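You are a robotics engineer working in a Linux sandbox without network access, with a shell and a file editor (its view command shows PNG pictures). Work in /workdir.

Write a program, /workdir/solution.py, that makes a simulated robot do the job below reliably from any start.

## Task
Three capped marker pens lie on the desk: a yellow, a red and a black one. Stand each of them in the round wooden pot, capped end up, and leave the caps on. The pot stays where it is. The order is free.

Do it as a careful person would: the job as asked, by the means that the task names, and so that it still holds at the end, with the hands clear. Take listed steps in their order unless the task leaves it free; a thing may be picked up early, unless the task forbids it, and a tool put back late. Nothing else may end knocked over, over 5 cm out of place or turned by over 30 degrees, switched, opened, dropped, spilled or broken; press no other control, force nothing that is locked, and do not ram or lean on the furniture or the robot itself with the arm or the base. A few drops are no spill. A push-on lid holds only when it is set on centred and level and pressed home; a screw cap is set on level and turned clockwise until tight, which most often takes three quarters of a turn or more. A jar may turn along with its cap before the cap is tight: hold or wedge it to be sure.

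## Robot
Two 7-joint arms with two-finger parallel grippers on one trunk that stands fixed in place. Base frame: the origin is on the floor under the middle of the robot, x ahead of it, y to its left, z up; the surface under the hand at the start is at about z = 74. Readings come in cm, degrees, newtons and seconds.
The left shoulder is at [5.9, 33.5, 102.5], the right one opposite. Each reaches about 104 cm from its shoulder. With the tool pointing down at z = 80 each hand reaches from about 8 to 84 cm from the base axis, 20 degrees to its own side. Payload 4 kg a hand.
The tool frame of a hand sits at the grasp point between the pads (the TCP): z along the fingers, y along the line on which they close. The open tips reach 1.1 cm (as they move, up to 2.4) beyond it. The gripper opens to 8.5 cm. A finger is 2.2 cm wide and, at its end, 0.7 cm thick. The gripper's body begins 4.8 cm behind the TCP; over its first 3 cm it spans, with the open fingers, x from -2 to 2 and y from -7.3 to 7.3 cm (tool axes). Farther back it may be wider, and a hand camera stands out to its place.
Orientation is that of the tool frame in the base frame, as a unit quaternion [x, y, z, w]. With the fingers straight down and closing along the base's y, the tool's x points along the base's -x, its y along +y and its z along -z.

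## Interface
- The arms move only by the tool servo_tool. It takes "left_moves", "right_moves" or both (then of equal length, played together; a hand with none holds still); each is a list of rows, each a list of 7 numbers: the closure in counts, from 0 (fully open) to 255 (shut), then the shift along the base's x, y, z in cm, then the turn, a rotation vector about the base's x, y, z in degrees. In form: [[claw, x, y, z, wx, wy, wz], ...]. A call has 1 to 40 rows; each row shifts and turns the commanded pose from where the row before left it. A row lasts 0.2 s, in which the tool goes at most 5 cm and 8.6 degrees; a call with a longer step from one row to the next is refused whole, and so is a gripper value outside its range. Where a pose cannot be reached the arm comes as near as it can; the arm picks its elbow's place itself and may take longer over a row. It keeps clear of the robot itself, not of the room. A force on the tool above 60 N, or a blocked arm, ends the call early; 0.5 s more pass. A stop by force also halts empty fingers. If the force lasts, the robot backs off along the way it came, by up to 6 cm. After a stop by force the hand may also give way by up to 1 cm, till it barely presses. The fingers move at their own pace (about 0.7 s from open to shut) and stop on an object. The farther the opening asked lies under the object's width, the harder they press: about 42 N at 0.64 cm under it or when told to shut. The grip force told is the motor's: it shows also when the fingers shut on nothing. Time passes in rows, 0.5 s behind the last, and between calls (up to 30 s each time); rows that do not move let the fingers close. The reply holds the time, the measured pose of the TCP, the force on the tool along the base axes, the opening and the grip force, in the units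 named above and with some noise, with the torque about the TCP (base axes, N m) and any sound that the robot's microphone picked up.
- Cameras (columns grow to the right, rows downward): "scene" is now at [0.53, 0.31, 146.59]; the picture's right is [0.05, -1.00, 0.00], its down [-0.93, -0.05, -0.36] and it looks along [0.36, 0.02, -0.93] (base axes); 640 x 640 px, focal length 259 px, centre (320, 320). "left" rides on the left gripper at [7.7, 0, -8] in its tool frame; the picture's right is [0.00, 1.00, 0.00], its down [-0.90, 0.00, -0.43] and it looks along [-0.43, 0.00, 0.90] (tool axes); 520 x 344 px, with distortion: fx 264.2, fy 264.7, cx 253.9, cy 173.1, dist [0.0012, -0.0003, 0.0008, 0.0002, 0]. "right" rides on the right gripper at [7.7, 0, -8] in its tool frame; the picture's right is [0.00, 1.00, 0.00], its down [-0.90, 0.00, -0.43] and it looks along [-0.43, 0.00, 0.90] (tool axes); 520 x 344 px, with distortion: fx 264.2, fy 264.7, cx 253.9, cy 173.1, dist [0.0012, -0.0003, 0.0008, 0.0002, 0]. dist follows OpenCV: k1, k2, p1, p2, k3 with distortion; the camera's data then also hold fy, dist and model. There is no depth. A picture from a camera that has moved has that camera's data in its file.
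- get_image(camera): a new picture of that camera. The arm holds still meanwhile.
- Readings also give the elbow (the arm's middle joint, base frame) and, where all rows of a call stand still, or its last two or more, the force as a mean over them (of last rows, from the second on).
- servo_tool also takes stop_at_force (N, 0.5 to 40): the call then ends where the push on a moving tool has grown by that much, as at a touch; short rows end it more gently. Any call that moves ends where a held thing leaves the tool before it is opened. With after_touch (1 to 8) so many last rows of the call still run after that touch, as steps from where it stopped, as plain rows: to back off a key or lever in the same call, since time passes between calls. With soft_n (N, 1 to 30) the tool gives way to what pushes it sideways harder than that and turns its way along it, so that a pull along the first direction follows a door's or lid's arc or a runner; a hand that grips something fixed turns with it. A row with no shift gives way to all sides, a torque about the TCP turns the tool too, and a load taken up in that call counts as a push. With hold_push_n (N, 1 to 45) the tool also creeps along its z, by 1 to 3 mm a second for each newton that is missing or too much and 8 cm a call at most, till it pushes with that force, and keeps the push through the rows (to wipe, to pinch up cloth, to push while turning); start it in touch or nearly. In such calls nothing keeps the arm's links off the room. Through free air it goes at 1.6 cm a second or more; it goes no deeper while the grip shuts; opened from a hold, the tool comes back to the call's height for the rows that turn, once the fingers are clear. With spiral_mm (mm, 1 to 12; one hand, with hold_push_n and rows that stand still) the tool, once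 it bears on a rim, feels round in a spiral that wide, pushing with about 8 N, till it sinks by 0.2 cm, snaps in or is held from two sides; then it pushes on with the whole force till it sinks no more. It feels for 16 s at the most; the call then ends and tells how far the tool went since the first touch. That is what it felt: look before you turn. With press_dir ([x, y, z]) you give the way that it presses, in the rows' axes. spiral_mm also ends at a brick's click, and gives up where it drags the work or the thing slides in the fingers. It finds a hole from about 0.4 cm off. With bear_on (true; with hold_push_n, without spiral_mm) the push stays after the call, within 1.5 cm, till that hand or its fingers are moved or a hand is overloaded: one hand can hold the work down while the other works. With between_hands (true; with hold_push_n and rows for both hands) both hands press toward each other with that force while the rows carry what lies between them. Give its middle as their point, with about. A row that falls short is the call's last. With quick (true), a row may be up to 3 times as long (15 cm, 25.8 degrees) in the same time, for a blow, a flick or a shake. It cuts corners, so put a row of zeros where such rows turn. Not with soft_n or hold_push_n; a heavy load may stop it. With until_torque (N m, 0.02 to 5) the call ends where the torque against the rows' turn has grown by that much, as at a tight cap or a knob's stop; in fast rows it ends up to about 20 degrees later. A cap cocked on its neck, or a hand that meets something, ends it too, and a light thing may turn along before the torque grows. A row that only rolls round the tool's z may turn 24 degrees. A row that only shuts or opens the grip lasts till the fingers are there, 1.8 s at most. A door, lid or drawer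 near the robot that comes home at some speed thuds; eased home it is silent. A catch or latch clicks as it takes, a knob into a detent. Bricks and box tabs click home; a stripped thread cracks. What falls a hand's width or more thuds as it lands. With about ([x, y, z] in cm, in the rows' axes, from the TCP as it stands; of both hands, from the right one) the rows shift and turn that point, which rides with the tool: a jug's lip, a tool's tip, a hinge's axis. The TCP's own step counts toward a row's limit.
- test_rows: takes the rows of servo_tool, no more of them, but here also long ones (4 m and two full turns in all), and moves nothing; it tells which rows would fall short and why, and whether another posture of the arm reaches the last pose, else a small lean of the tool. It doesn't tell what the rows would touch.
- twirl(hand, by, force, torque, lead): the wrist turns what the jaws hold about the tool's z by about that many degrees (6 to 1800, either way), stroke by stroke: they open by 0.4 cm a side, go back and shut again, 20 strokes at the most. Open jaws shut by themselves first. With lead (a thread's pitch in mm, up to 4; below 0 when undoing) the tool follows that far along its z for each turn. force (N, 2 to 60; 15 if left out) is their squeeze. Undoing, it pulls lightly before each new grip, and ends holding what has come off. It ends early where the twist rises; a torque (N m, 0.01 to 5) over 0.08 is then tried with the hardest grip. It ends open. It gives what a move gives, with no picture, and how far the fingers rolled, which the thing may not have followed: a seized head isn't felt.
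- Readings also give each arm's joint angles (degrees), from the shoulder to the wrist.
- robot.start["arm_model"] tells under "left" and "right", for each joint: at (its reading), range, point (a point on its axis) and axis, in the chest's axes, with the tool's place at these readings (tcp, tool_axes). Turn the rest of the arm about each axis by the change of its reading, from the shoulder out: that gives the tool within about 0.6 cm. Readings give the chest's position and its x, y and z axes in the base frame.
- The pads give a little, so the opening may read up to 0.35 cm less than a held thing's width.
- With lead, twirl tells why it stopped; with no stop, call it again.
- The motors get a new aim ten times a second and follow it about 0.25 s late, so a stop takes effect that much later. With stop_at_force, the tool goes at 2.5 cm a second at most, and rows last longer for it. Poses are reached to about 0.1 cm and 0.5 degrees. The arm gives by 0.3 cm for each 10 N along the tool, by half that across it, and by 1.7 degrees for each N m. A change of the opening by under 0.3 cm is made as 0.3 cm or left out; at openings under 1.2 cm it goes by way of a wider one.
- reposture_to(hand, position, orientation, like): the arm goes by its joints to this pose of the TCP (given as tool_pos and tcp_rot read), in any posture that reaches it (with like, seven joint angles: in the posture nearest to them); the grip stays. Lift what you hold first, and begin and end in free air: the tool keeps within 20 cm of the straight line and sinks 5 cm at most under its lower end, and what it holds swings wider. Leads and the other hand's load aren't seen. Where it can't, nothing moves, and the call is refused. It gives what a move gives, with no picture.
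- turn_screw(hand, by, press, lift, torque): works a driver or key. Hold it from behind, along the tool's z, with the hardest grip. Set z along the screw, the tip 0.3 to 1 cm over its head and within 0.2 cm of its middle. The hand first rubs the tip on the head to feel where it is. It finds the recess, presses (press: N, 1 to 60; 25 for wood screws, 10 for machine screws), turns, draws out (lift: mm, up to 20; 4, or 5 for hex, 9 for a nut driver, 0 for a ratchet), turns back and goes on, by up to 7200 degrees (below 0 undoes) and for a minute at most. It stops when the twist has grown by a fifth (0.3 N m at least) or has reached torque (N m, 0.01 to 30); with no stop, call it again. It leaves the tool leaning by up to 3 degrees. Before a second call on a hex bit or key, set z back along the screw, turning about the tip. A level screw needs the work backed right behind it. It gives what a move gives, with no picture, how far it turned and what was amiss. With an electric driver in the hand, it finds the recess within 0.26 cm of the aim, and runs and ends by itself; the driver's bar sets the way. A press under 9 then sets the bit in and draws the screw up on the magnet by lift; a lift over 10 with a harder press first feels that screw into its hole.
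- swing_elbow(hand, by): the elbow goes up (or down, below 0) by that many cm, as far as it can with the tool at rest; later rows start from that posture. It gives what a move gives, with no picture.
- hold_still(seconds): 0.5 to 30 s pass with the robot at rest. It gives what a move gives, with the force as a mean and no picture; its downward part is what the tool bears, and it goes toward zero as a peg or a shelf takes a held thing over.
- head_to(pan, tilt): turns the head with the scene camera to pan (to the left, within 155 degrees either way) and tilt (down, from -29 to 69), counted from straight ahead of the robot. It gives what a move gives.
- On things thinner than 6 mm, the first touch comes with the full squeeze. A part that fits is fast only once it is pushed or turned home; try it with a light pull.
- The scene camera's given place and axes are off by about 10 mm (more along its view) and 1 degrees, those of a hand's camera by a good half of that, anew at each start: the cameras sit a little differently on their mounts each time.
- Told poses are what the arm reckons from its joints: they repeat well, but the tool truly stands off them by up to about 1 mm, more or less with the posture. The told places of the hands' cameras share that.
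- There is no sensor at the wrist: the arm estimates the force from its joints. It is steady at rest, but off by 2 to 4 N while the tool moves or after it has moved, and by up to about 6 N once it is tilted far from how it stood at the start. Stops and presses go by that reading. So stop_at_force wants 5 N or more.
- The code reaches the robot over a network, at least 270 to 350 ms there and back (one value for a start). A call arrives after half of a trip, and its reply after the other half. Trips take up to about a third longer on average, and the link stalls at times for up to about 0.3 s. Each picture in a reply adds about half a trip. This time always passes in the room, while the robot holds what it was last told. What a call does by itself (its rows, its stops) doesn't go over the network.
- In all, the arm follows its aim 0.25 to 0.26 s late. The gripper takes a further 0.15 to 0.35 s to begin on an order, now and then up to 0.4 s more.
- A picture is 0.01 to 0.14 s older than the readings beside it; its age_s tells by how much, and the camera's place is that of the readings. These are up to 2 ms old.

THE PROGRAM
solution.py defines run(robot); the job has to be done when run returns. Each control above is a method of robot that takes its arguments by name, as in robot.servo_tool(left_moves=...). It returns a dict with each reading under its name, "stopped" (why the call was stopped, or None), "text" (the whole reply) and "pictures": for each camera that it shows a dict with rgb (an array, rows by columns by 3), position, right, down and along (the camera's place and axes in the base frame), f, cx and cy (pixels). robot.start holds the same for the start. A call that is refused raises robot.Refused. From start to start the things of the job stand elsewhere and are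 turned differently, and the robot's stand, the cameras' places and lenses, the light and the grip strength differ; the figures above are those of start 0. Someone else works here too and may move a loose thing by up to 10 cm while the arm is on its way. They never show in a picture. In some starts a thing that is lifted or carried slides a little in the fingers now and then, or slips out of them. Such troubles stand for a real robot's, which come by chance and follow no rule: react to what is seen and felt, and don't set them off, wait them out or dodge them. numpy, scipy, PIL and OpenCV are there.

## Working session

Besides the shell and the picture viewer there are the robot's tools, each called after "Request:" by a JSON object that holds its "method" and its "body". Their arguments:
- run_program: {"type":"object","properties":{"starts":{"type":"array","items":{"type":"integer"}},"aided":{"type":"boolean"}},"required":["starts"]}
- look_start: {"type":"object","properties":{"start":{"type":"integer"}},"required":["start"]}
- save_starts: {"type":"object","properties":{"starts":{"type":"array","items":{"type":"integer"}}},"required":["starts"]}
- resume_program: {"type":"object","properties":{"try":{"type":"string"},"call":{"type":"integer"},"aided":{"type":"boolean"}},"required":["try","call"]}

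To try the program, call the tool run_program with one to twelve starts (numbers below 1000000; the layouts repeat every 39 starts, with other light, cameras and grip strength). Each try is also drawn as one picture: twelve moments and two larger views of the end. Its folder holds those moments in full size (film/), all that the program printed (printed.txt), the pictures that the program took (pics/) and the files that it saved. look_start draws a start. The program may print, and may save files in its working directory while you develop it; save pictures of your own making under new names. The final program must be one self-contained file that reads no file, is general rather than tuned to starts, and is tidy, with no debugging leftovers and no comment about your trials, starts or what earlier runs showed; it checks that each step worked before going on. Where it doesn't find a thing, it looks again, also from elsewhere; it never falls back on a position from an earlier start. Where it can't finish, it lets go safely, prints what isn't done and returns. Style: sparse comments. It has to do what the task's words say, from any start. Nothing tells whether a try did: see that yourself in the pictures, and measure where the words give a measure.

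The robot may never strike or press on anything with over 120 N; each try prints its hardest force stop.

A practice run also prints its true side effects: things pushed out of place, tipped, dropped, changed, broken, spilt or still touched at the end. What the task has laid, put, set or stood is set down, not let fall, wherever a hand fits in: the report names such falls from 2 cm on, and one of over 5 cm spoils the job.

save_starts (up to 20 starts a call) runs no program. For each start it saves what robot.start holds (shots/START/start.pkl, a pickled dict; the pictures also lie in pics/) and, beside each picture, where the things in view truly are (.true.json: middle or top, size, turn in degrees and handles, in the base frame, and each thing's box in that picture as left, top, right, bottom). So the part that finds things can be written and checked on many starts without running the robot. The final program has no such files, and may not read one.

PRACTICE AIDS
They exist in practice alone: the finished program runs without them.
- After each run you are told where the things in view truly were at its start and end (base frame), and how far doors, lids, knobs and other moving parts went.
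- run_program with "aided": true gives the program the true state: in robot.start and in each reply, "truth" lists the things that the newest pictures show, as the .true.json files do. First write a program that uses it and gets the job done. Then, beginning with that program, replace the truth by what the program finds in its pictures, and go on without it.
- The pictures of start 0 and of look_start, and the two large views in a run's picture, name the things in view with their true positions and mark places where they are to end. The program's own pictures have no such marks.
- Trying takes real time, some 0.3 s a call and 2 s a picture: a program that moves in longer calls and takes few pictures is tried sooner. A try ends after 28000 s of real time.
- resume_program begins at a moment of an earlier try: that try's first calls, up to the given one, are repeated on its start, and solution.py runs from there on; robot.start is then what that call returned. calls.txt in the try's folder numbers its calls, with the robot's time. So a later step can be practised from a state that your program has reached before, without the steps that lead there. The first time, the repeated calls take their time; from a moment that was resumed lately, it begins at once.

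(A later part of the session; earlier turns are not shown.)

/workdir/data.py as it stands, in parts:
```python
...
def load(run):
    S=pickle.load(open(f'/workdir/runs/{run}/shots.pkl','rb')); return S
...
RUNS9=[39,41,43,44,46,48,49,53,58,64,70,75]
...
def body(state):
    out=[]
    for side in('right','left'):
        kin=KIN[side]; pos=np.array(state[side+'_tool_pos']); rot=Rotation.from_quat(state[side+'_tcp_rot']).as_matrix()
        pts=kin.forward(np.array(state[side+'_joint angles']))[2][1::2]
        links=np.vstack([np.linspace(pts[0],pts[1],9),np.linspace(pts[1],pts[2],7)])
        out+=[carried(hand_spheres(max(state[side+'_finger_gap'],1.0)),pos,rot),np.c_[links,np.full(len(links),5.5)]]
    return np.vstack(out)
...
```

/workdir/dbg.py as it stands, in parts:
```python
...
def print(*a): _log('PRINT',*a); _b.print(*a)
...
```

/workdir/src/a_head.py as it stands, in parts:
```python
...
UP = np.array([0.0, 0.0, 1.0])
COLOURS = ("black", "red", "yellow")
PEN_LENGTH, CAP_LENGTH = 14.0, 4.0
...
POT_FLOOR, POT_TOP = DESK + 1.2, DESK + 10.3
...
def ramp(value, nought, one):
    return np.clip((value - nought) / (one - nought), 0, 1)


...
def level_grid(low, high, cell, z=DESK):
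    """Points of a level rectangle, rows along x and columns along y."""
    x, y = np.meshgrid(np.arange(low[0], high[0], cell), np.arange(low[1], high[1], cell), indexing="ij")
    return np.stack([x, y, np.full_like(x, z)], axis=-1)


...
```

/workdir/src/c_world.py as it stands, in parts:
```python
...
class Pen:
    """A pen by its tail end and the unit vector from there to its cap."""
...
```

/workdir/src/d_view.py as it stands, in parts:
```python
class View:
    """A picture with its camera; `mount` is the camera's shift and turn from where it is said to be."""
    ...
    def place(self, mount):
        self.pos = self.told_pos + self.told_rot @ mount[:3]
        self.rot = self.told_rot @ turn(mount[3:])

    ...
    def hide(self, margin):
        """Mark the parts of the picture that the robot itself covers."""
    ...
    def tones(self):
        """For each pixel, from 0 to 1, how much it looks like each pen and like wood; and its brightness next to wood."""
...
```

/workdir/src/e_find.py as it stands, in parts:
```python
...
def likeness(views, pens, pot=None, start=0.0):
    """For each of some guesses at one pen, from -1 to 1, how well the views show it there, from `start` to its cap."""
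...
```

```bash
cd /workdir && cat dev.py show.py; ls runs | tail -5; for s in 78 100 122; do echo == $s; cat runs/010_start$s/log.txt | cut -c1-200; done
```

```text
import glob,pickle,time,sys
for f in sorted(glob.glob('/workdir/src/[a-y]_*.py')): exec(compile(open(f).read(),f,'exec'))
from show import sheet
np.set_printoptions(precision=2,suppress=True,linewidth=200)
import pickle,cv2,numpy as np,sys
def sheet(ims,cols,fn,scale=1):
    h=max(i.shape[0] for i in ims);w=max(i.shape[1] for i in ims)
    ims=[np.pad(i,((0,h-i.shape[0]),(0,w-i.shape[1]),(0,0))) for i in ims]
    while len(ims)%cols: ims.append(np.zeros_like(ims[0]))
    m=np.vstack([np.hstack(ims[i:i+cols]) for i in range(0,len(ims),cols)])
    cv2.imwrite(fn,cv2.resize(m,None,fx=scale,fy=scale,interpolation=cv2.INTER_CUBIC if scale>1 else cv2.INTER_AREA)[:,:,::-1])
if __name__=='__main__':
    S=pickle.load(open(sys.argv[1]+'/shots.pkl','rb'))
    idx=eval(sys.argv[2]) if len(sys.argv)>2 else range(len(S))
    ims=[]
    for i in idx:
        im=S[i]['rgb'].copy(); cv2.putText(im,f"{i} {S[i].get('tag','')}",(5,20),0,0.6,(0,255,0),2); ims.append(im)
    sheet(ims,int(sys.argv[3]) if len(sys.argv)>3 else 3,'v/a.png',float(sys.argv[4]) if len(sys.argv)>4 else 1)
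009_start70
009_start75
010_start100
010_start122
010_start78
== 78
   0.0 map_desk 
  64.5    calibrate -> [-0.41  0.52 -0.06 -0.14 -0.03 -0.05] 
  64.5    calibrate -> [-0.35 -1.34  0.24 -0.58 -0.3  -0.44] 
  64.5    fit_pot [V8] [36.   -1.25 79.5 ] -> [36.2  -1.35 74.  ] 
  64.5    spot_pot [V8] -> [36.2  -1.35 74.  ] 
  76.8    fit_pot [V9] [36.2  -1.35 74.  ] -> [36.1  -1.15 74.  ] 
  76.8    spot_potted [V9, V10] black [36.1  -1.15 74.  ] -> Pen(black mid=[34.93 -2.32 82.32] b=-135 up=81 cap=True) 
  76.8    spot_potted [V9, V10] red [36.1  -1.15 74.  ] -> None 
  76.8    spot_potted [V9, V10] yellow [36.1  -1.15 74.  ] -> None 
  83.8    cap_step V11 Pen(red mid=[ 35.93 -16.63  74.75] b=89 up=0 cap=True) [36.1  -1.15 74.  ] -> -0.21 
  83.8    measure_pen V11 Pen(red mid=[ 36.   -16.5   74.75] b=88 up=0 cap=True) [36.1  -1.15 74.  ] -> Pen(red mid=[ 35.93 -16.63  74.75] b=-91 up=-0 cap=True) 
  91.8    cap_step V12 Pen(yellow mid=[35.16 14.83 74.75] b=90 up=0 cap=True) [36.1  -1.15 74.  ] -> -0.20 
  91.8    measure_pen V12 Pen(yellow mid=[35.25 15.   74.75] b=92 up=0 cap=True) [36.1  -1.15 74.  ] -> Pen(yellow mid=[35.16 14.83 74.75] b=-90 up=-0 cap=True) 
  91.8 pick  Grip(right 11.8 62 False c=1.6) Pen(red mid=[ 35.93 -16.63  74.75] b=-91 up=-0 cap=True)
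 100.6    pot_unmoved -> True 
 104.2    cap_step V14 Pen(red mid=[ 35.94 -16.57  74.75] b=-91 up=-0 cap=True) [36.1  -1.15 74.  ] -> 0.18 
 104.2    measure_pen V14 Pen(red mid=[ 35.93 -16.63  74.75] b=-91 up=-0 cap=True) [36.1  -1.15 74.  ] -> Pen(red mid=[ 35.94 -16.57  74.75] b=-91 up=-0 cap=True) 
 108.1    lower -> False 
 110.0    lower -> False 
 124.4    pot_unmoved -> True 
 124.4    held 15 like 0.76 same
 130.5    pot_unmoved -> True 
 130.5 put_in  right Stand(120 20 c=0.0)
 139.6    lower -> False 
 143.8    ! servo_tool stopped in row 16 (right hand): the force on the tool changed by as much as [] [array([39.79, -1.96, 87.72])] [array([ 2.1, -1.3,  0.7])]
 143.8    lower -> True 
 158.6    fit_pot [V17] [36.1  -1.15 74.  ] -> [36.   -1.05 74.  ] 
 158.6    spot_potted [V17, V18] black [36.   -1.05 74.  ] -> Pen(black mid=[34.83 -2.03 82.33] b=-140 up=82 cap=True) 
 158.6    spot_potted [V17, V18] red [36.   -1.05 74.  ] -> Pen(red mid=[38.54 -2.61 82.14] b=-32 up=74 cap=True) 
 158.6    spot_potted [V17, V18] yellow [36.   -1.05 74.  ] -> None 
 165.9    pot_unmoved -> True 
 165.9    plan_shift -> [2.43, Grip(right 7 90 False c=0.0), Pen(yellow mid=[39.16 22.83 74.75] b=-75 up=0 cap=True)] 
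 165.9 pick  Grip(right 7 90 False c=0.0) Pen(yellow mid=[35.16 14.83 74.75] b=-90 up=-0 cap=True)
 181.1    pot_unmoved -> True 
 183.6    cap_step V21 Pen(yellow mid=[35.14 14.61 74.75] b=-90 up=-0 cap=True) [36.   -1.05 74.  ] -> 0.19 
 183.6    measure_pen V21 Pen(yellow mid=[35.16 14.83 74.75] b=-90 up=-0 cap=True) [36.   -1.05 74.  ] -> Pen(yellow mid=[35.14 14.61 74.75] b=-90 up=-0 cap=True) 
 187.6    lower -> False 
 189.3    lower -> False 
 192.0 lay  Grip(right 7 90 False c=0.0) Pen(yellow mid=[39.16 22.83 74.75] b=-75 up=0 cap=True)
 196.2    lower -> False 
 209.2    pot_unmoved -> True 
 209.2 pick  Grip(right 11.8 48 False c=1.8) Pen(yellow mid=[39.16 22.83 74.75] b=-75 up=0 cap=True)
 215.5    pot_unmoved -> True 
 218.8    cap_step V24 Pen(yellow mid=[39.15 23.3  74.75] b=-75 up=-0 cap=True) [36.   -1.05 74.  ] -> 0.20 
 218.8    measure_pen V24 Pen(yellow mid=[39.16 22.83 74.75] b=-75 up=0 cap=True) [36.   -1.05 74.  ] -> Pen(yellow mid=[39.15 23.3  74.75] b=-75 up=-0 cap=True) 
 222.7    lower -> False 
 224.3    lower -> False 
 238.7    pot_unmoved -> True 
 238.7    held 25 like 0.33 same
 243.6    pot_unmoved -> True 
 243.6 put_in  right Stand(90 130 c=1.5)
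 252.0    lower -> False 
 256.6    ! servo_tool stopped in row 18 (right hand): the force on the tool changed by as much as [] [array([34.22, -0.7 , 88.02])] [array([ 1.9, -1.1,  0.1])]
 256.6    lower -> True 
 270.5    fit_pot [V27] [36.   -1.05 74.  ] -> [36.   -1.05 74.  ] 
 270.5    spot_potted [V27, V28] black [36.   -1.05 74.  ] -> Pen(black mid=[34.83 -2.03 82.33] b=-140 up=82 cap=True) 
 270.5    spot_potted [V27, V28] red [36.   -1.05 74.  ] -> Pen(red mid=[38.54 -2.61 82.14] b=-32 up=74 cap=True) 
 270.5    spot_potted [V27, V28] yellow [36.   -1.05 74.  ] -> Pen(yellow mid=[34.24  1.1  82.17] b=129 up=75 cap=True) 
 277.8    pot_unmoved -> True 
 277.8 recover 
 280.0 PRINT all three pens stand in the pot
 280.0 END [Pen(black mid=[34.83 -2.03 82.33] b=-140 up=82 cap=True), Pen(red mid=[38.54 -2.61 82.14] b=-32 up=74 cap=True), Pen(yellow mid=[34.24  1.1  82.17] b=129 up=75 cap=True)] [36.   -1.05 74. 
== 100
   0.0 map_desk 
  53.5    calibrate -> [ 0.19  0.3   1.4  -0.06  0.24 -1.  ] 
  53.5    calibrate -> [0.08 0.86 0.17 0.39 0.01 0.26] 
  53.5    fit_pot [V8] [41.75  0.   79.5 ] -> [42.75 -0.   74.  ] 
  53.5    spot_pot [V8] -> [42.75 -0.   74.  ] 
  67.0    fit_pot [V9] [42.75 -0.   74.  ] -> [42.85  0.1  74.  ] 
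  67.0    spot_potted [V9, V10] black [42.85  0.1  74.  ] -> None 
  67.0    spot_potted [V9, V10] red [42.85  0.1  74.  ] -> None 
  67.0    spot_potted [V9, V10] yellow [42.85  0.1  74.  ] -> None 
  75.7    cap_step V11 Pen(black mid=[ 25.87 -26.54  74.75] b=90 up=0 cap=True) [42.85  0.1  74.  ] -> -0.12 
  75.7    measure_pen V11 Pen(black mid=[ 25.75 -26.    74.75] b=88 up=0 cap=True) [42.85  0.1  74.  ] -> Pen(black mid=[ 25.87 -26.54  74.75] b=-90 up=-0 cap=True) 
  81.3    cap_step V12 Pen(red mid=[ 35.74 -21.5   74.75] b=89 up=0 cap=True) [42.85  0.1  74.  ] -> -0.21 
  81.3    measure_pen V12 Pen(red mid=[ 35.75 -21.5   74.75] b=88 up=0 cap=True) [42.85  0.1  74.  ] -> Pen(red mid=[ 35.74 -21.5   74.75] b=-91 up=-0 cap=True) 
  88.9    cap_step V13 Pen(yellow mid=[34.9   9.99 74.75] b=90 up=0 cap=True) [42.85  0.1  74.  ] -> -0.18 
  88.9    measure_pen V13 Pen(yellow mid=[34.75 10.25 74.75] b=92 up=0 cap=True) [42.85  0.1  74.  ] -> Pen(yellow mid=[34.9   9.99 74.75] b=-90 up=-0 cap=True) 
  88.9 pick  Grip(right 11.8 55 False c=0.6) Pen(red mid=[ 35.74 -21.5   74.75] b=-91 up=-0 cap=True)
  96.8    pot_unmoved -> True 
  99.6    cap_step V15 Pen(red mid=[ 35.81 -21.44  74.75] b=-91 up=-0 cap=True) [42.85  0.1  74.  ] -> 0.23 
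  99.6    measure_pen V15 Pen(red mid=[ 35.74 -21.5   74.75] b=-91 up=-0 cap=True) [42.85  0.1  74.  ] -> Pen(red mid=[ 35.81 -21.44  74.75] b=-91 up=-0 cap=True) 
 103.4    lower -> False 
 105.2    lower -> False 
 117.3    pot_unmoved -> True 
 117.3    held 16 like 0.59 CHANGED [ 1.23 -0.    0.86]
 135.3    pot_unmoved -> True 
 135.3 put_in  right Stand(15 15 c=0.1)
 141.8    lower -> False 
 146.7    lower -> False 
 168.4    pot_unmoved -> True 
 168.4    held 18 like 0.67 same
 173.6    pot_unmoved -> True 
 173.6 put_in  right Stand(75 75 c=0.1)
 180.0    lower -> False 
 185.1    lower -> False 
 193.2    pot_unmoved -> True 
 193.2    held 20 like 0.48 CHANGED [ 0.09 -0.    0.72]
 199.3    pot_unmoved -> True 
 199.3 put_in  right Stand(90 110 c=0.3)
 205.7    lower -> False 
 210.6    lower -> False 
 229.8    pot_unmoved -> True 
 229.8    held 22 like 0.00 same
 235.2    pot_unmoved -> True 
 235.2 put_in  right Stand(30 30 c=0.3)
 241.6    lower -> False 
 246.5    lower -> False 
 248.9 PRINT the red pen does not go into the pot; looking again
 248.9 recover 
 250.0 put_back  right
 260.8 lay  Grip(right 11.8 55 False c=0.6) Pen(red mid=[ 33.81 -19.44  74.75] b=-91 up=0 cap=True)
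 264.0    lower -> False 
 276.6    fit_pot [V24] [42.85  0.1  74.  ] -> [42.85  0.1  74.  ] 
 276.6    spot_potted [V24, V25] black [42.85  0.1  74.  ] -> Pen(black mid=[42.65 -1.46 82.33] b=-97 up=82 cap=True) 
 276.6    spot_potted [V24, V25] red [42.85  0.1  74.  ] -> None 
 276.6    spot_potted [V24, V25] yellow [42.85  0.1  74.  ] -> None 
 284.2    pot_unmoved -> True 
 284.2 pick  Grip(right 11.8 48 False c=1.5) Pen(red mid=[ 33.81 -19.44  74.75] b=-91 up=0 cap=True)
 289.0    pot_unmoved -> True 
 291.8    cap_step V28 Pen(red mid=[ 33.75 -19.3   74.75] b=-91 up=-0 cap=True) [42.85  0.1  74.  ] -> 0.19 
 291.8    measure_pen V28 Pen(red mid=[ 33.81 -19.44  74.75] b=-91 up=0 cap=True) [42.85  0.1  74.  ] -> Pen(red mid=[ 33.75 -19.3   74.75] b=-91 up=-0 cap=True) 
 295.7    lower -> False 
 297.4    lower -> False 
 313.4    pot_unmoved -> True 
 313.4    held 29 like 0.00 same
 319.6    pot_unmoved -> True 
 319.6 put_in  right Stand(15 135 c=0.2)
 328.1    lower -> False 
 332.6    ! servo_tool stopped in row 18 (right hand): the force on the tool changed by as much as [] [array([39.04,  1.46, 87.62])] [array([-0.2,  0.3,  4.6])]
 332.6    lower -> True 
 347.7    fit_pot [V31] [42.85  0.1  74.  ] -> [42.95  0.1  74.  ] 
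 347.7    spot_potted [V31, V32] black [42.95  0.1  74.  ] -> None 
 347.7    spot_potted [V31, V32] red [42.95  0.1  74.  ] -> Pen(red mid=[40.02  1.47 82.09] b=155 up=73 cap=True) 
 347.7    spot_potted [V31, V32] yellow [42.95  0.1  74.  ] -> None 
 355.3    pot_unmoved -> True 
 361.4    cap_step V34 Pen(black mid=[ 25.89 -26.53  74.75] b=90 up=0 cap=True) [42.95  0.1  74.  ] -> -0.16 
 361.4    measure_pen V34 Pen(black mid=[ 25.75 -26.    74.75] b=88 up=0 cap=True) [42.95  0.1  74.  ] -> Pen(black mid=[ 25.89 -26.53  74.75] b=-90 up=-0 cap=True) 
 361.4 pick  Grip(right 11.8 48 False c=1.9) Pen(black mid=[ 25.89 -26.53  74.75] b=-90 up=-0 cap=True)
 367.7    pot_unmoved -> True 
 370.5    cap_step V36 Pen(black mid=[ 25.9  -26.44  74.75] b=-90 up=-0 cap=True) [42.95  0.1  74.  ] -> 0.21 
 370.5    measure_pen V36 Pen(black mid=[ 25.89 -26.53  74.75] b=-90 up=-0 cap=True) [42.95  0.1  74.  ] -> Pen(black mid=[ 25.9  -26.44  74.75] b=-90 up=-0 cap=True) 
 374.5    lower -> False 
 376.6    lower -> False 
 389.2    pot_unmoved -> True 
 389.2    held 37 like 0.59 same
 394.2    pot_unmoved -> True 
 394.2 put_in  right Stand(75 -45 c=0.1)
 402.4    lower -> False 
 406.9    ! servo_tool stopped in row 18 (right hand): the force on the tool changed by as much as [] [array([44.47, -3.95, 87.44])] [array([2.8, 2. , 3.9])]
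 406.9    lower -> True 
 421.6    fit_pot [V39] [42.95  0.1  74.  ] -> [42.95  0.1  74.  ] 
 421.6    spot_potted [V39, V40] black [42.95  0.1  74.  ] -> Pen(black mid=[44.12 -3.02 82.07] b=-69 up=72 cap=True) 
 421.6    spot_potted [V39, V40] red [42.95  0.1  74.  ] -> Pen(red mid=[40.02  1.47 82.09] b=155 up=73 cap=True) 
 421.6    spot_potted [V39, V40] yellow [42.95  0.1  74.  ] -> None 
 429.2    pot_unmoved -> True 
 429.2    plan_shift -> [2.97, Grip(right 7 90 False c=0.0), Pen(yellow mid=[36.9  17.99 74.75] b=-135 up=0 cap=True)] 
 429.2 pick  Grip(right 7 90 False c=0.0) Pen(yellow mid=[34.9   9.99 74.75] b=-90 up=-0 cap=True)
 441.7    pot_unmoved -> True 
 444.2    cap_step V43 Pen(yellow mid=[34.89  9.83 74.75] b=-90 up=-0 cap=True) [42.95  0.1  74.  ] -> 0.18 
 444.2    measure_pen V43 Pen(yellow mid=[34.9   9.99 74.75] b=-90 up=-0 cap=True) [42.95  0.1  74.  ] -> Pen(yellow mid=[34.89  9.83 74.75] b=-90 up=-0 cap=True) 
 448.0    lower -> False 
 449.7    lower -> False 
 452.5 lay  Grip(right 7 90 False c=0.0) Pen(yellow mid=[36.9  17.99 74.75] b=-135 up=0 cap=True)
 457.1    lower -> False 
 469.4    pot_unmoved -> True 
 469.4 pick  Grip(right 11.8 48 False c=2.0) Pen(yellow mid=[36.9  17.99 74.75] b=-135 up=0 cap=True)
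 481.2    pot_unmoved -> True 
 484.7    cap_step V46 Pen(yellow mid=[36.87 18.26 74.75] b=-135 up=-0 cap=True) [42.95  0.1  74.  ] -> 0.19 
 484.7    measure_pen V46 Pen(yellow mid=[36.9  17.99 74.75] b=-135 up=0 cap=True) [42.95  0.1  74.  ] -> Pen(yellow mid=[36.87 18.26 74.75] b=-135 up=-0 cap=True) 
 488.8    lower -> False 
 490.6    lower -> False 
 502.1    pot_unmoved -> True 
 502.1    held 47 like 0.00 same
 509.3    pot_unmoved -> True 
 509.3 put_in  right Stand(15 35 c=1.8)
 517.6    lower -> False 
 522.4    ! servo_tool stopped in row 19 (right hand): the force on the tool changed by as much as [] [array([43.61,  1.29, 88.05])] [array([1. , 1.5, 4.3])]
 522.4    lower -> True 
 534.9    fit_pot [V49] [42.95  0.1  74.  ] -> [42.95  0.1  74.  ] 
 534.9    spot_potted [V49, V50] black [42.95  0.1  74.  ] -> Pen(black mid=[44.12 -3.02 82.07] b=-69 up=72 cap=True) 
 534.9    spot_potted [V49, V50] red [42.95  0.1  74.  ] -> Pen(red mid=[40.02  1.47 82.09] b=155 up=73 cap=True) 
 534.9    spot_potted [V49, V50] yellow [42.95  0.1  74.  ] -> Pen(yellow mid=[44.9   2.05 82.17] b=45 up=75 cap=True) 
 542.5    pot_unmoved -> True 
 542.5 recover 
 544.8 PRINT all three pens stand in the pot
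 544.8 END [Pen(black mid=[44.12 -3.02 82.07] b=-69 up=72 cap=True), Pen(red mid=[40.02  1.47 82.09] b=155 up=73 cap=True), Pen(yellow mid=[44.9   2.05 82.17] b=45 up=75 cap=True)] [42.95  0.1  74.  ]
== 122
   0.0 map_desk 
  49.3    calibrate -> [-0.03  0.28 -0.79  0.07  0.26 -0.13] 
  49.3    calibrate -> [ 0.38 -1.66 -2.21 -0.23 -0.49 -1.12] 
  49.3    fit_pot [V8] [50.5  0.  79.5] -> [51.2 -0.  74. ] 
  49.3    spot_pot [V8] -> [51.2 -0.  74. ] 
  61.8    fit_pot [V9] [51.2 -0.  74. ] -> [51.1 -0.1 74. ] 
  61.8    spot_potted [V9, V10] black [51.1 -0.1 74. ] -> Pen(black mid=[50.71 -1.66 82.32] b=-104 up=82 cap=True) 
  61.8    spot_potted [V9, V10] red [51.1 -0.1 74. ] -> None 
  61.8    spot_potted [V9, V10] yellow [51.1 -0.1 74. ] -> None 
  68.2    cap_step V11 Pen(red mid=[ 45.87 -16.55  74.75] b=89 up=0 cap=True) [51.1 -0.1 74. ] -> -0.21 
  68.2    measure_pen V11 Pen(red mid=[ 46.   -16.25  74.75] b=88 up=0 cap=True) [51.1 -0.1 74. ] -> Pen(red mid=[ 45.87 -16.55  74.75] b=-91 up=-0 cap=True) 
  75.5    cap_step V12 Pen(yellow mid=[45.04 14.89 74.75] b=90 up=0 cap=True) [51.1 -0.1 74. ] -> -0.20 
  75.5    measure_pen V12 Pen(yellow mid=[45.   15.25 74.75] b=92 up=0 cap=True) [51.1 -0.1 74. ] -> Pen(yellow mid=[45.04 14.89 74.75] b=-90 up=-0 cap=True) 
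  75.5 pick  Grip(right 11.8 68 False c=2.1) Pen(red mid=[ 45.87 -16.55  74.75] b=-91 up=-0 cap=True)
  83.4    pot_unmoved -> True 
  85.8    cap_step V14 Pen(red mid=[ 45.79 -16.56  74.75] b=-91 up=-0 cap=True) [51.1 -0.1 74. ] -> 0.21 
  85.8    measure_pen V14 Pen(red mid=[ 45.87 -16.55  74.75] b=-91 up=-0 cap=True) [51.1 -0.1 74. ] -> Pen(red mid=[ 45.79 -16.56  74.75] b=-91 up=-0 cap=True) 
  89.6    lower -> False 
  91.5    lower -> False 
 107.8    pot_unmoved -> True 
 107.8    held 15 like 0.24 same
 112.6    pot_unmoved -> True 
 112.6 put_in  right Stand(15 135 c=0.4)
 120.8    lower -> False 
 125.2    ! servo_tool stopped in row 18 (right hand): the force on the tool changed by as much as [] [array([47.24,  1.38, 87.62])] [array([ 3. , -1. ,  3.3])]
 125.2    lower -> True 
 143.7    fit_pot [V17] [51.1 -0.1 74. ] -> [51.1 -0.  74. ] 
 143.7    spot_potted [V17, V18] black [51.1 -0.  74. ] -> Pen(black mid=[50.71 -1.56 82.32] b=-104 up=82 cap=True) 
 143.7    spot_potted [V17, V18] red [51.1 -0.  74. ] -> Pen(red mid=[48.56  1.17 82.17] b=155 up=75 cap=True) 
 143.7    spot_potted [V17, V18] yellow [51.1 -0.  74. ] -> None 
 150.9    pot_unmoved -> True 
 150.9    plan_shift -> [2.80, Grip(right 7 90 False c=0.0), Pen(yellow mid=[39.04 18.89 74.75] b=-90 up=0 cap=True)] 
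 150.9 pick  Grip(right 7 90 False c=0.0) Pen(yellow mid=[45.04 14.89 74.75] b=-90 up=-0 cap=True)
 162.1    pot_unmoved -> True 
 164.5    cap_step V21 Pen(yellow mid=[45.02 14.69 74.75] b=-90 up=-0 cap=True) [51.1 -0.  74. ] -> 0.17 
 164.5    measure_pen V21 Pen(yellow mid=[45.04 14.89 74.75] b=-90 up=-0 cap=True) [51.1 -0.  74. ] -> Pen(yellow mid=[45.02 14.69 74.75] b=-90 up=-0 cap=True) 
 168.2    lower -> False 
 169.8    lower -> False 
 172.7 lay  Grip(right 7 90 False c=0.0) Pen(yellow mid=[39.04 18.89 74.75] b=-90 up=0 cap=True)
 176.4    lower -> False 
 188.1    pot_unmoved -> True 
 188.1 pick  Grip(right 11.8 48 False c=1.5) Pen(yellow mid=[39.04 18.89 74.75] b=-90 up=0 cap=True)
 194.6    pot_unmoved -> True 
 198.2    cap_step V24 Pen(yellow mid=[38.99 19.28 74.75] b=-90 up=-0 cap=True) [51.1 -0.  74. ] -> 0.20 
 198.2    measure_pen V24 Pen(yellow mid=[39.04 18.89 74.75] b=-90 up=0 cap=True) [51.1 -0.  74. ] -> Pen(yellow mid=[38.99 19.28 74.75] b=-90 up=-0 cap=True) 
 202.1    lower -> False 
 203.9    lower -> False 
 224.4    pot_unmoved -> True 
 224.4    held 25 like 0.14 same
 232.3    pot_unmoved -> True 
 232.3 put_in  right Stand(30 -10 c=1.2)
 240.6    lower -> False 
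 244.9    ! servo_tool stopped in row 17 (right hand): the force on the tool changed by as much as [] [array([52.3 , -1.44, 88.05])] [array([0.4, 0.8, 0.5])]
 244.9    lower -> True 
 258.0    fit_pot [V27] [51.1 -0.  74. ] -> [51. -0. 74.] 
 258.0    spot_potted [V27, V28] black [51. -0. 74.] -> Pen(black mid=[50.8  -1.56 82.33] b=-97 up=82 cap=True) 
 258.0    spot_potted [V27, V28] red [51. -0. 74.] -> Pen(red mid=[48.46  1.17 82.17] b=155 up=75 cap=True) 
 258.0    spot_potted [V27, V28] yellow [51. -0. 74.] -> Pen(yellow mid=[54.12 -0.   82.11] b=0 up=73 cap=True) 
 266.2    pot_unmoved -> True 
 266.2 recover 
 268.3 PRINT all three pens stand in the pot
 268.3 END [Pen(black mid=[50.8  -1.56 82.33] b=-97 up=82 cap=True), Pen(red mid=[48.46  1.17 82.17] b=155 up=75 cap=True), Pen(yellow mid=[54.12 -0.   82.11] b=0 up=73 cap=True)] [51. -0. 74.]
```

```bash
cd /workdir && python3 show.py runs/010_start100 "[24,25,39,40,49,50]" 2 1.3 && cp v/a.png v/b.png && python3 show.py runs/010_start100 "[16,18,22,29,37,47]" 3 0.8
```

```text
(no output)
```

View /workdir/v/b.png

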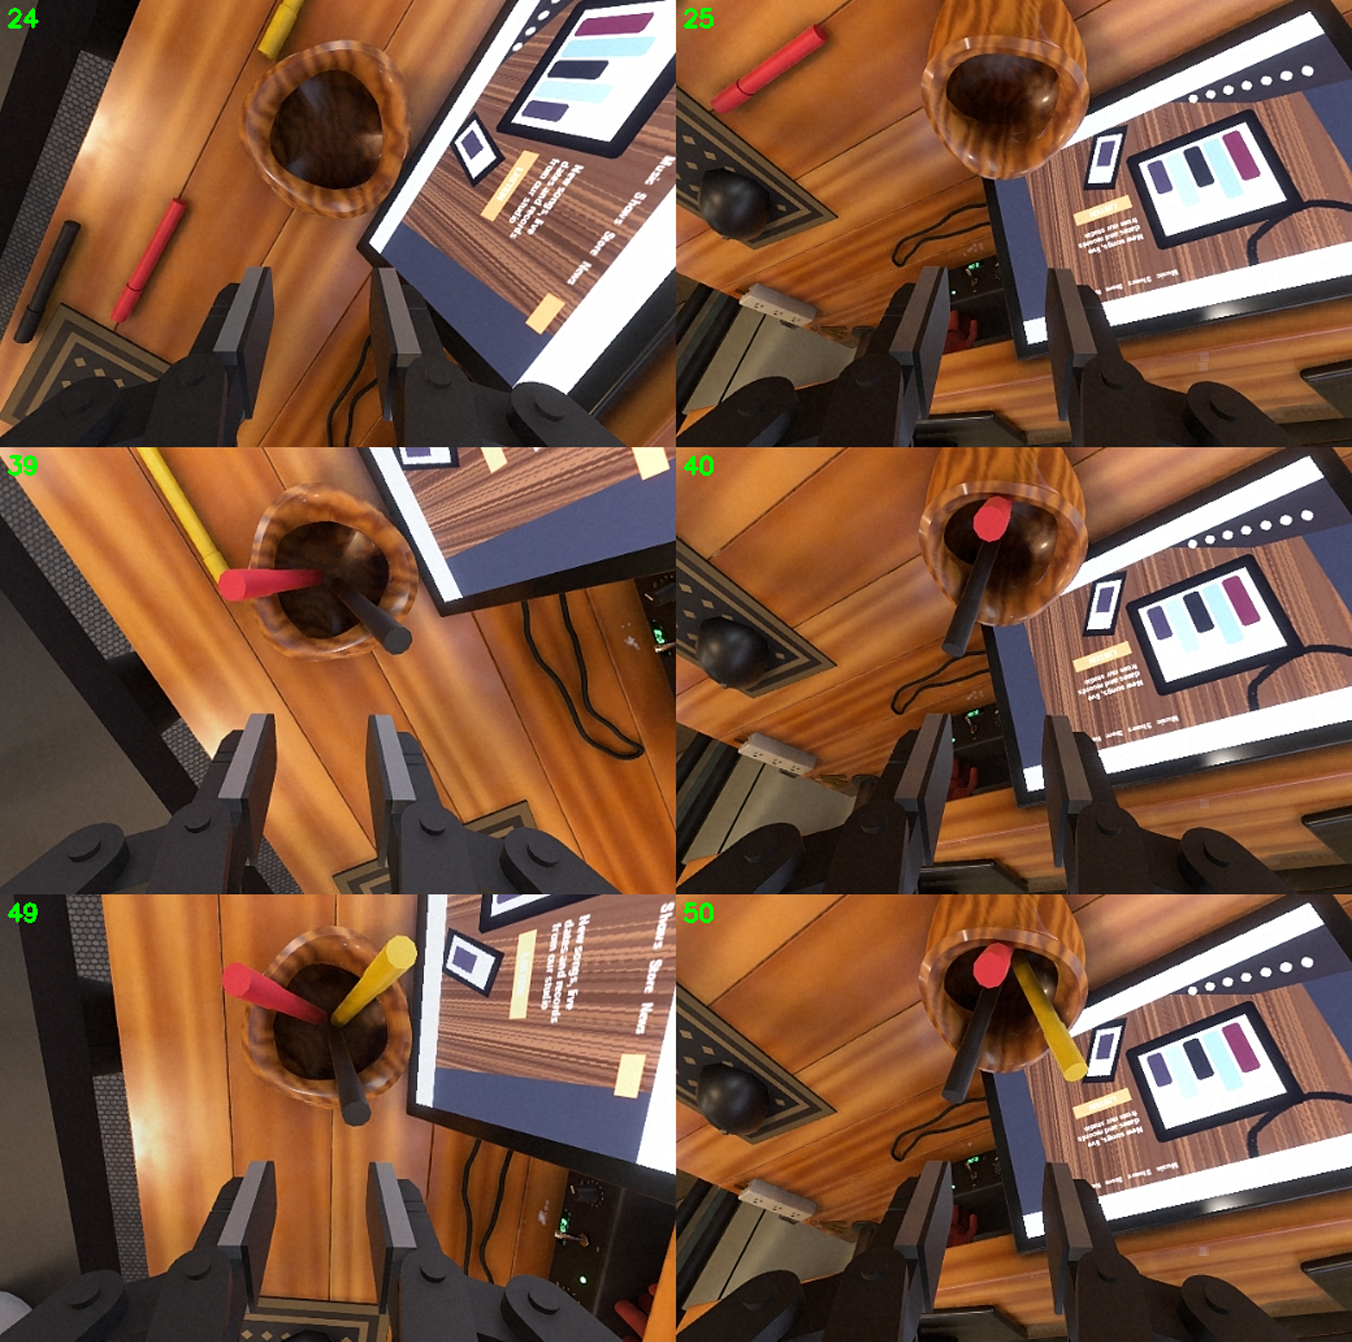

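View /workdir/v/a.png

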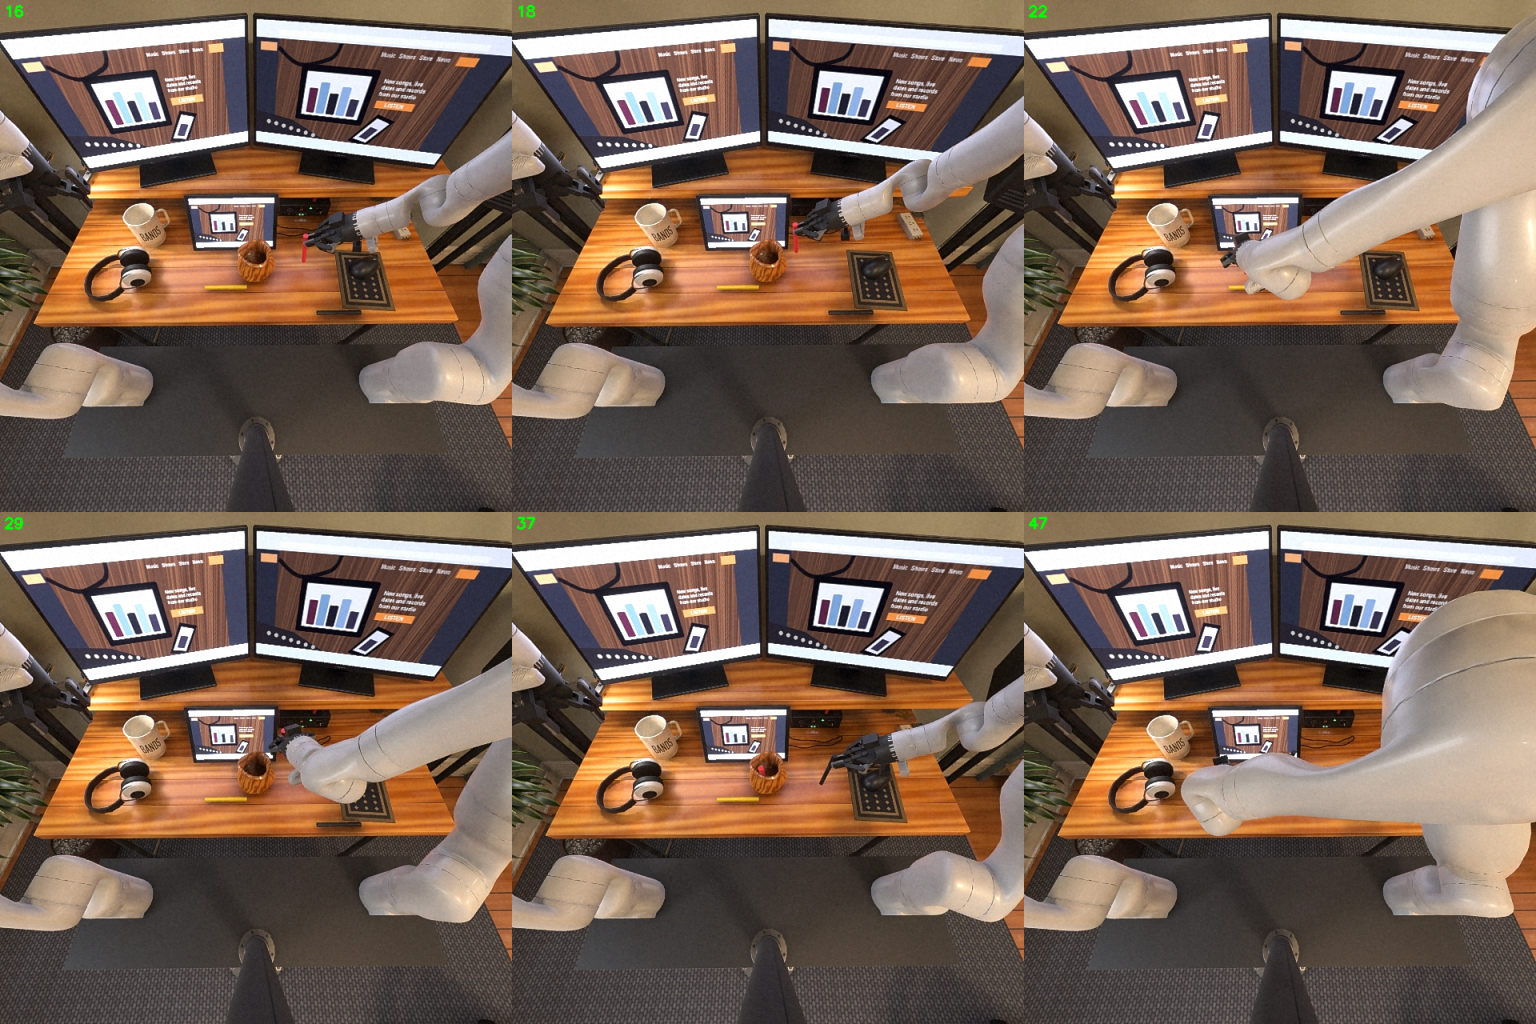

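```bash
cd /workdir && cat > t6.py <<'E'
exec(open('data.py').read())
for s in RUNS9[:3]:
    S=load(f'009_start{s}'); print(s,[(i,p['cam'],p['tag']) for i,p in enumerate(S)][9:])
def views10(run):
    S=load(run); V=[]
    for p in S:
        v=View(p,p['cam']); v.state=p['state']; v.body=body(p['state'])
        m=p['mount']
        if m is None: m=next(q['mount'] for q in S if q['cam']==p['cam'] and q['mount'] is not None)
        v.place(m); v.hide(0); V.append(v)
    return V
V=views10('010_start100')
for i,px in((24,[(235,90),(250,105),(260,80),(230,110)]),(39,[(290,130),(305,147),(275,115)]),(49,[(268,140),(272,165)])):
    for x,y in px: print(i,V[i].rgb[y-1:y+2,x-1:x+2].mean(axis=(0,1)), V[i].tones['black'][y,x])
E
python3 t6.py
```

```text
39 [(9, 'right', 'top')]
41 [(9, 'right', 'top')]
43 []
24 [41.22 21.33 10.67] 0.6225232
24 [54.11 28.33 14.89] 0.5541542
24 [52.89 27.67 14.78] 0.5471107
24 [44.11 24.22 11.89] 0.4736837
39 [48.89 37.22 39.11] 1.0
39 [62.   55.56 55.89] 1.0
39 [39.22 26.67 25.44] 1.0
49 [46.11 36.   32.  ] 1.0
49 [59.89 53.22 53.  ] 1.0
```

```bash
cd /workdir && cat >> data.py <<'E'
def views10(run):
    S=load(run); V=[]
    for p in S:
        v=View(p,p['cam']); v.state=p['state']; v.body=body(p['state'])
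        m=p['mount']
        if m is None: m=next(q['mount'] for q in S if q['cam']==p['cam'] and q['mount'] is not None)
        v.place(m); v.hide(0); v.n=len(V); V.append(v)
    return V
E
cat > t6.py <<'E'
exec(open('data.py').read())
import re
def cands(colour,pot):
    tops = [top for top in level_grid((-6.4, -6.4), (6.5, 6.5), 0.32, 0).reshape(-1, 3) if 2.8<np.linalg.norm(top) < 6.5]
    pens = []
    for top, share in product(tops, (0.22, -0.4)):
        lean = top * (1 - share) / PEN_LENGTH
        pens.append(Pen(colour, np.r_[(pot + top * share)[:2], POT_FLOOR + 0.2], lean + UP * np.sqrt(1 - lean @ lean)))
    return pens
for run in sys.argv[1:]:
    V=views10(run); L=open(f'runs/{run}/log.txt').read()
    for a,b,x,y in re.findall(r'spot_potted \[V(\d+), V(\d+)\] black \[ *(\S+) +(\S+)',L):
        pot=np.array([float(x),float(y),74]); vs=[V[int(a)],V[int(b)]]; out=[]
        for c in COLOURS:
            for strict in ((0,1) if c=='black' else (0,)):
                if strict:
                    for v in vs:
                        r,g,bl=np.moveaxis(cv2.GaussianBlur(v.rgb.astype(np.float32),(0,0),0.5),2,0); vv=(r-np.minimum(g,bl))/(r+8)
                        v.tones['black']=v.tones['black']*ramp(vv,0.52,0.38)
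                P=cands(c,pot); s=np.array([likeness([v],P,start=10) for v in vs]); j=likeness(vs,P,start=10); i=np.argmax(j); k=np.argmax(s.min(axis=0))
                out.append(f'{c[0]}{strict} joint {j[i]:.2f} min {s.min(axis=0)[k]:.2f}')
        print(run,a,' | '.join(out))
E
python3 t6.py 010_start78 010_start100 010_start122
```

```text
010_start78 9 b0 joint 0.38 min 0.05 | b1 joint 0.32 min 0.00 | r0 joint 0.23 min 0.00 | y0 joint 0.14 min 0.00
010_start78 17 b0 joint 0.40 min 0.22 | b1 joint 0.30 min 0.00 | r0 joint 0.91 min 0.89 | y0 joint 0.30 min 0.00
010_start78 27 b0 joint 0.29 min 0.13 | b1 joint 0.29 min 0.00 | r0 joint 0.92 min 0.92 | y0 joint 1.00 min 1.00
010_start100 9 b0 joint 0.38 min 0.17 | b1 joint 0.36 min 0.13 | r0 joint 0.03 min 0.00 | y0 joint 0.15 min 0.00
010_start100 24 b0 joint 0.41 min 0.20 | b1 joint 0.36 min 0.13 | r0 joint 0.03 min 0.00 | y0 joint 0.16 min 0.00
010_start100 31 b0 joint 0.40 min 0.11 | b1 joint 0.40 min 0.04 | r0 joint 0.86 min 0.74 | y0 joint 0.15 min 0.00
010_start100 39 b0 joint 0.96 min 0.93 | b1 joint 0.90 min 0.90 | r0 joint 0.85 min 0.77 | y0 joint 0.14 min 0.00
010_start100 49 b0 joint 0.94 min 0.93 | b1 joint 0.91 min 0.87 | r0 joint 0.89 min 0.80 | y0 joint 1.00 min 1.00
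010_start122 9 b0 joint 0.37 min 0.14 | b1 joint 0.32 min 0.10 | r0 joint 0.02 min 0.00 | y0 joint 0.01 min 0.00
010_start122 17 b0 joint 0.38 min 0.09 | b1 joint 0.34 min 0.02 | r0 joint 0.86 min 0.74 | y0 joint 0.02 min 0.00
010_start122 27 b0 joint 0.35 min 0.27 | b1 joint 0.31 min 0.09 | r0 joint 0.89 min 0.82 | y0 joint 0.99 min 0.98
```

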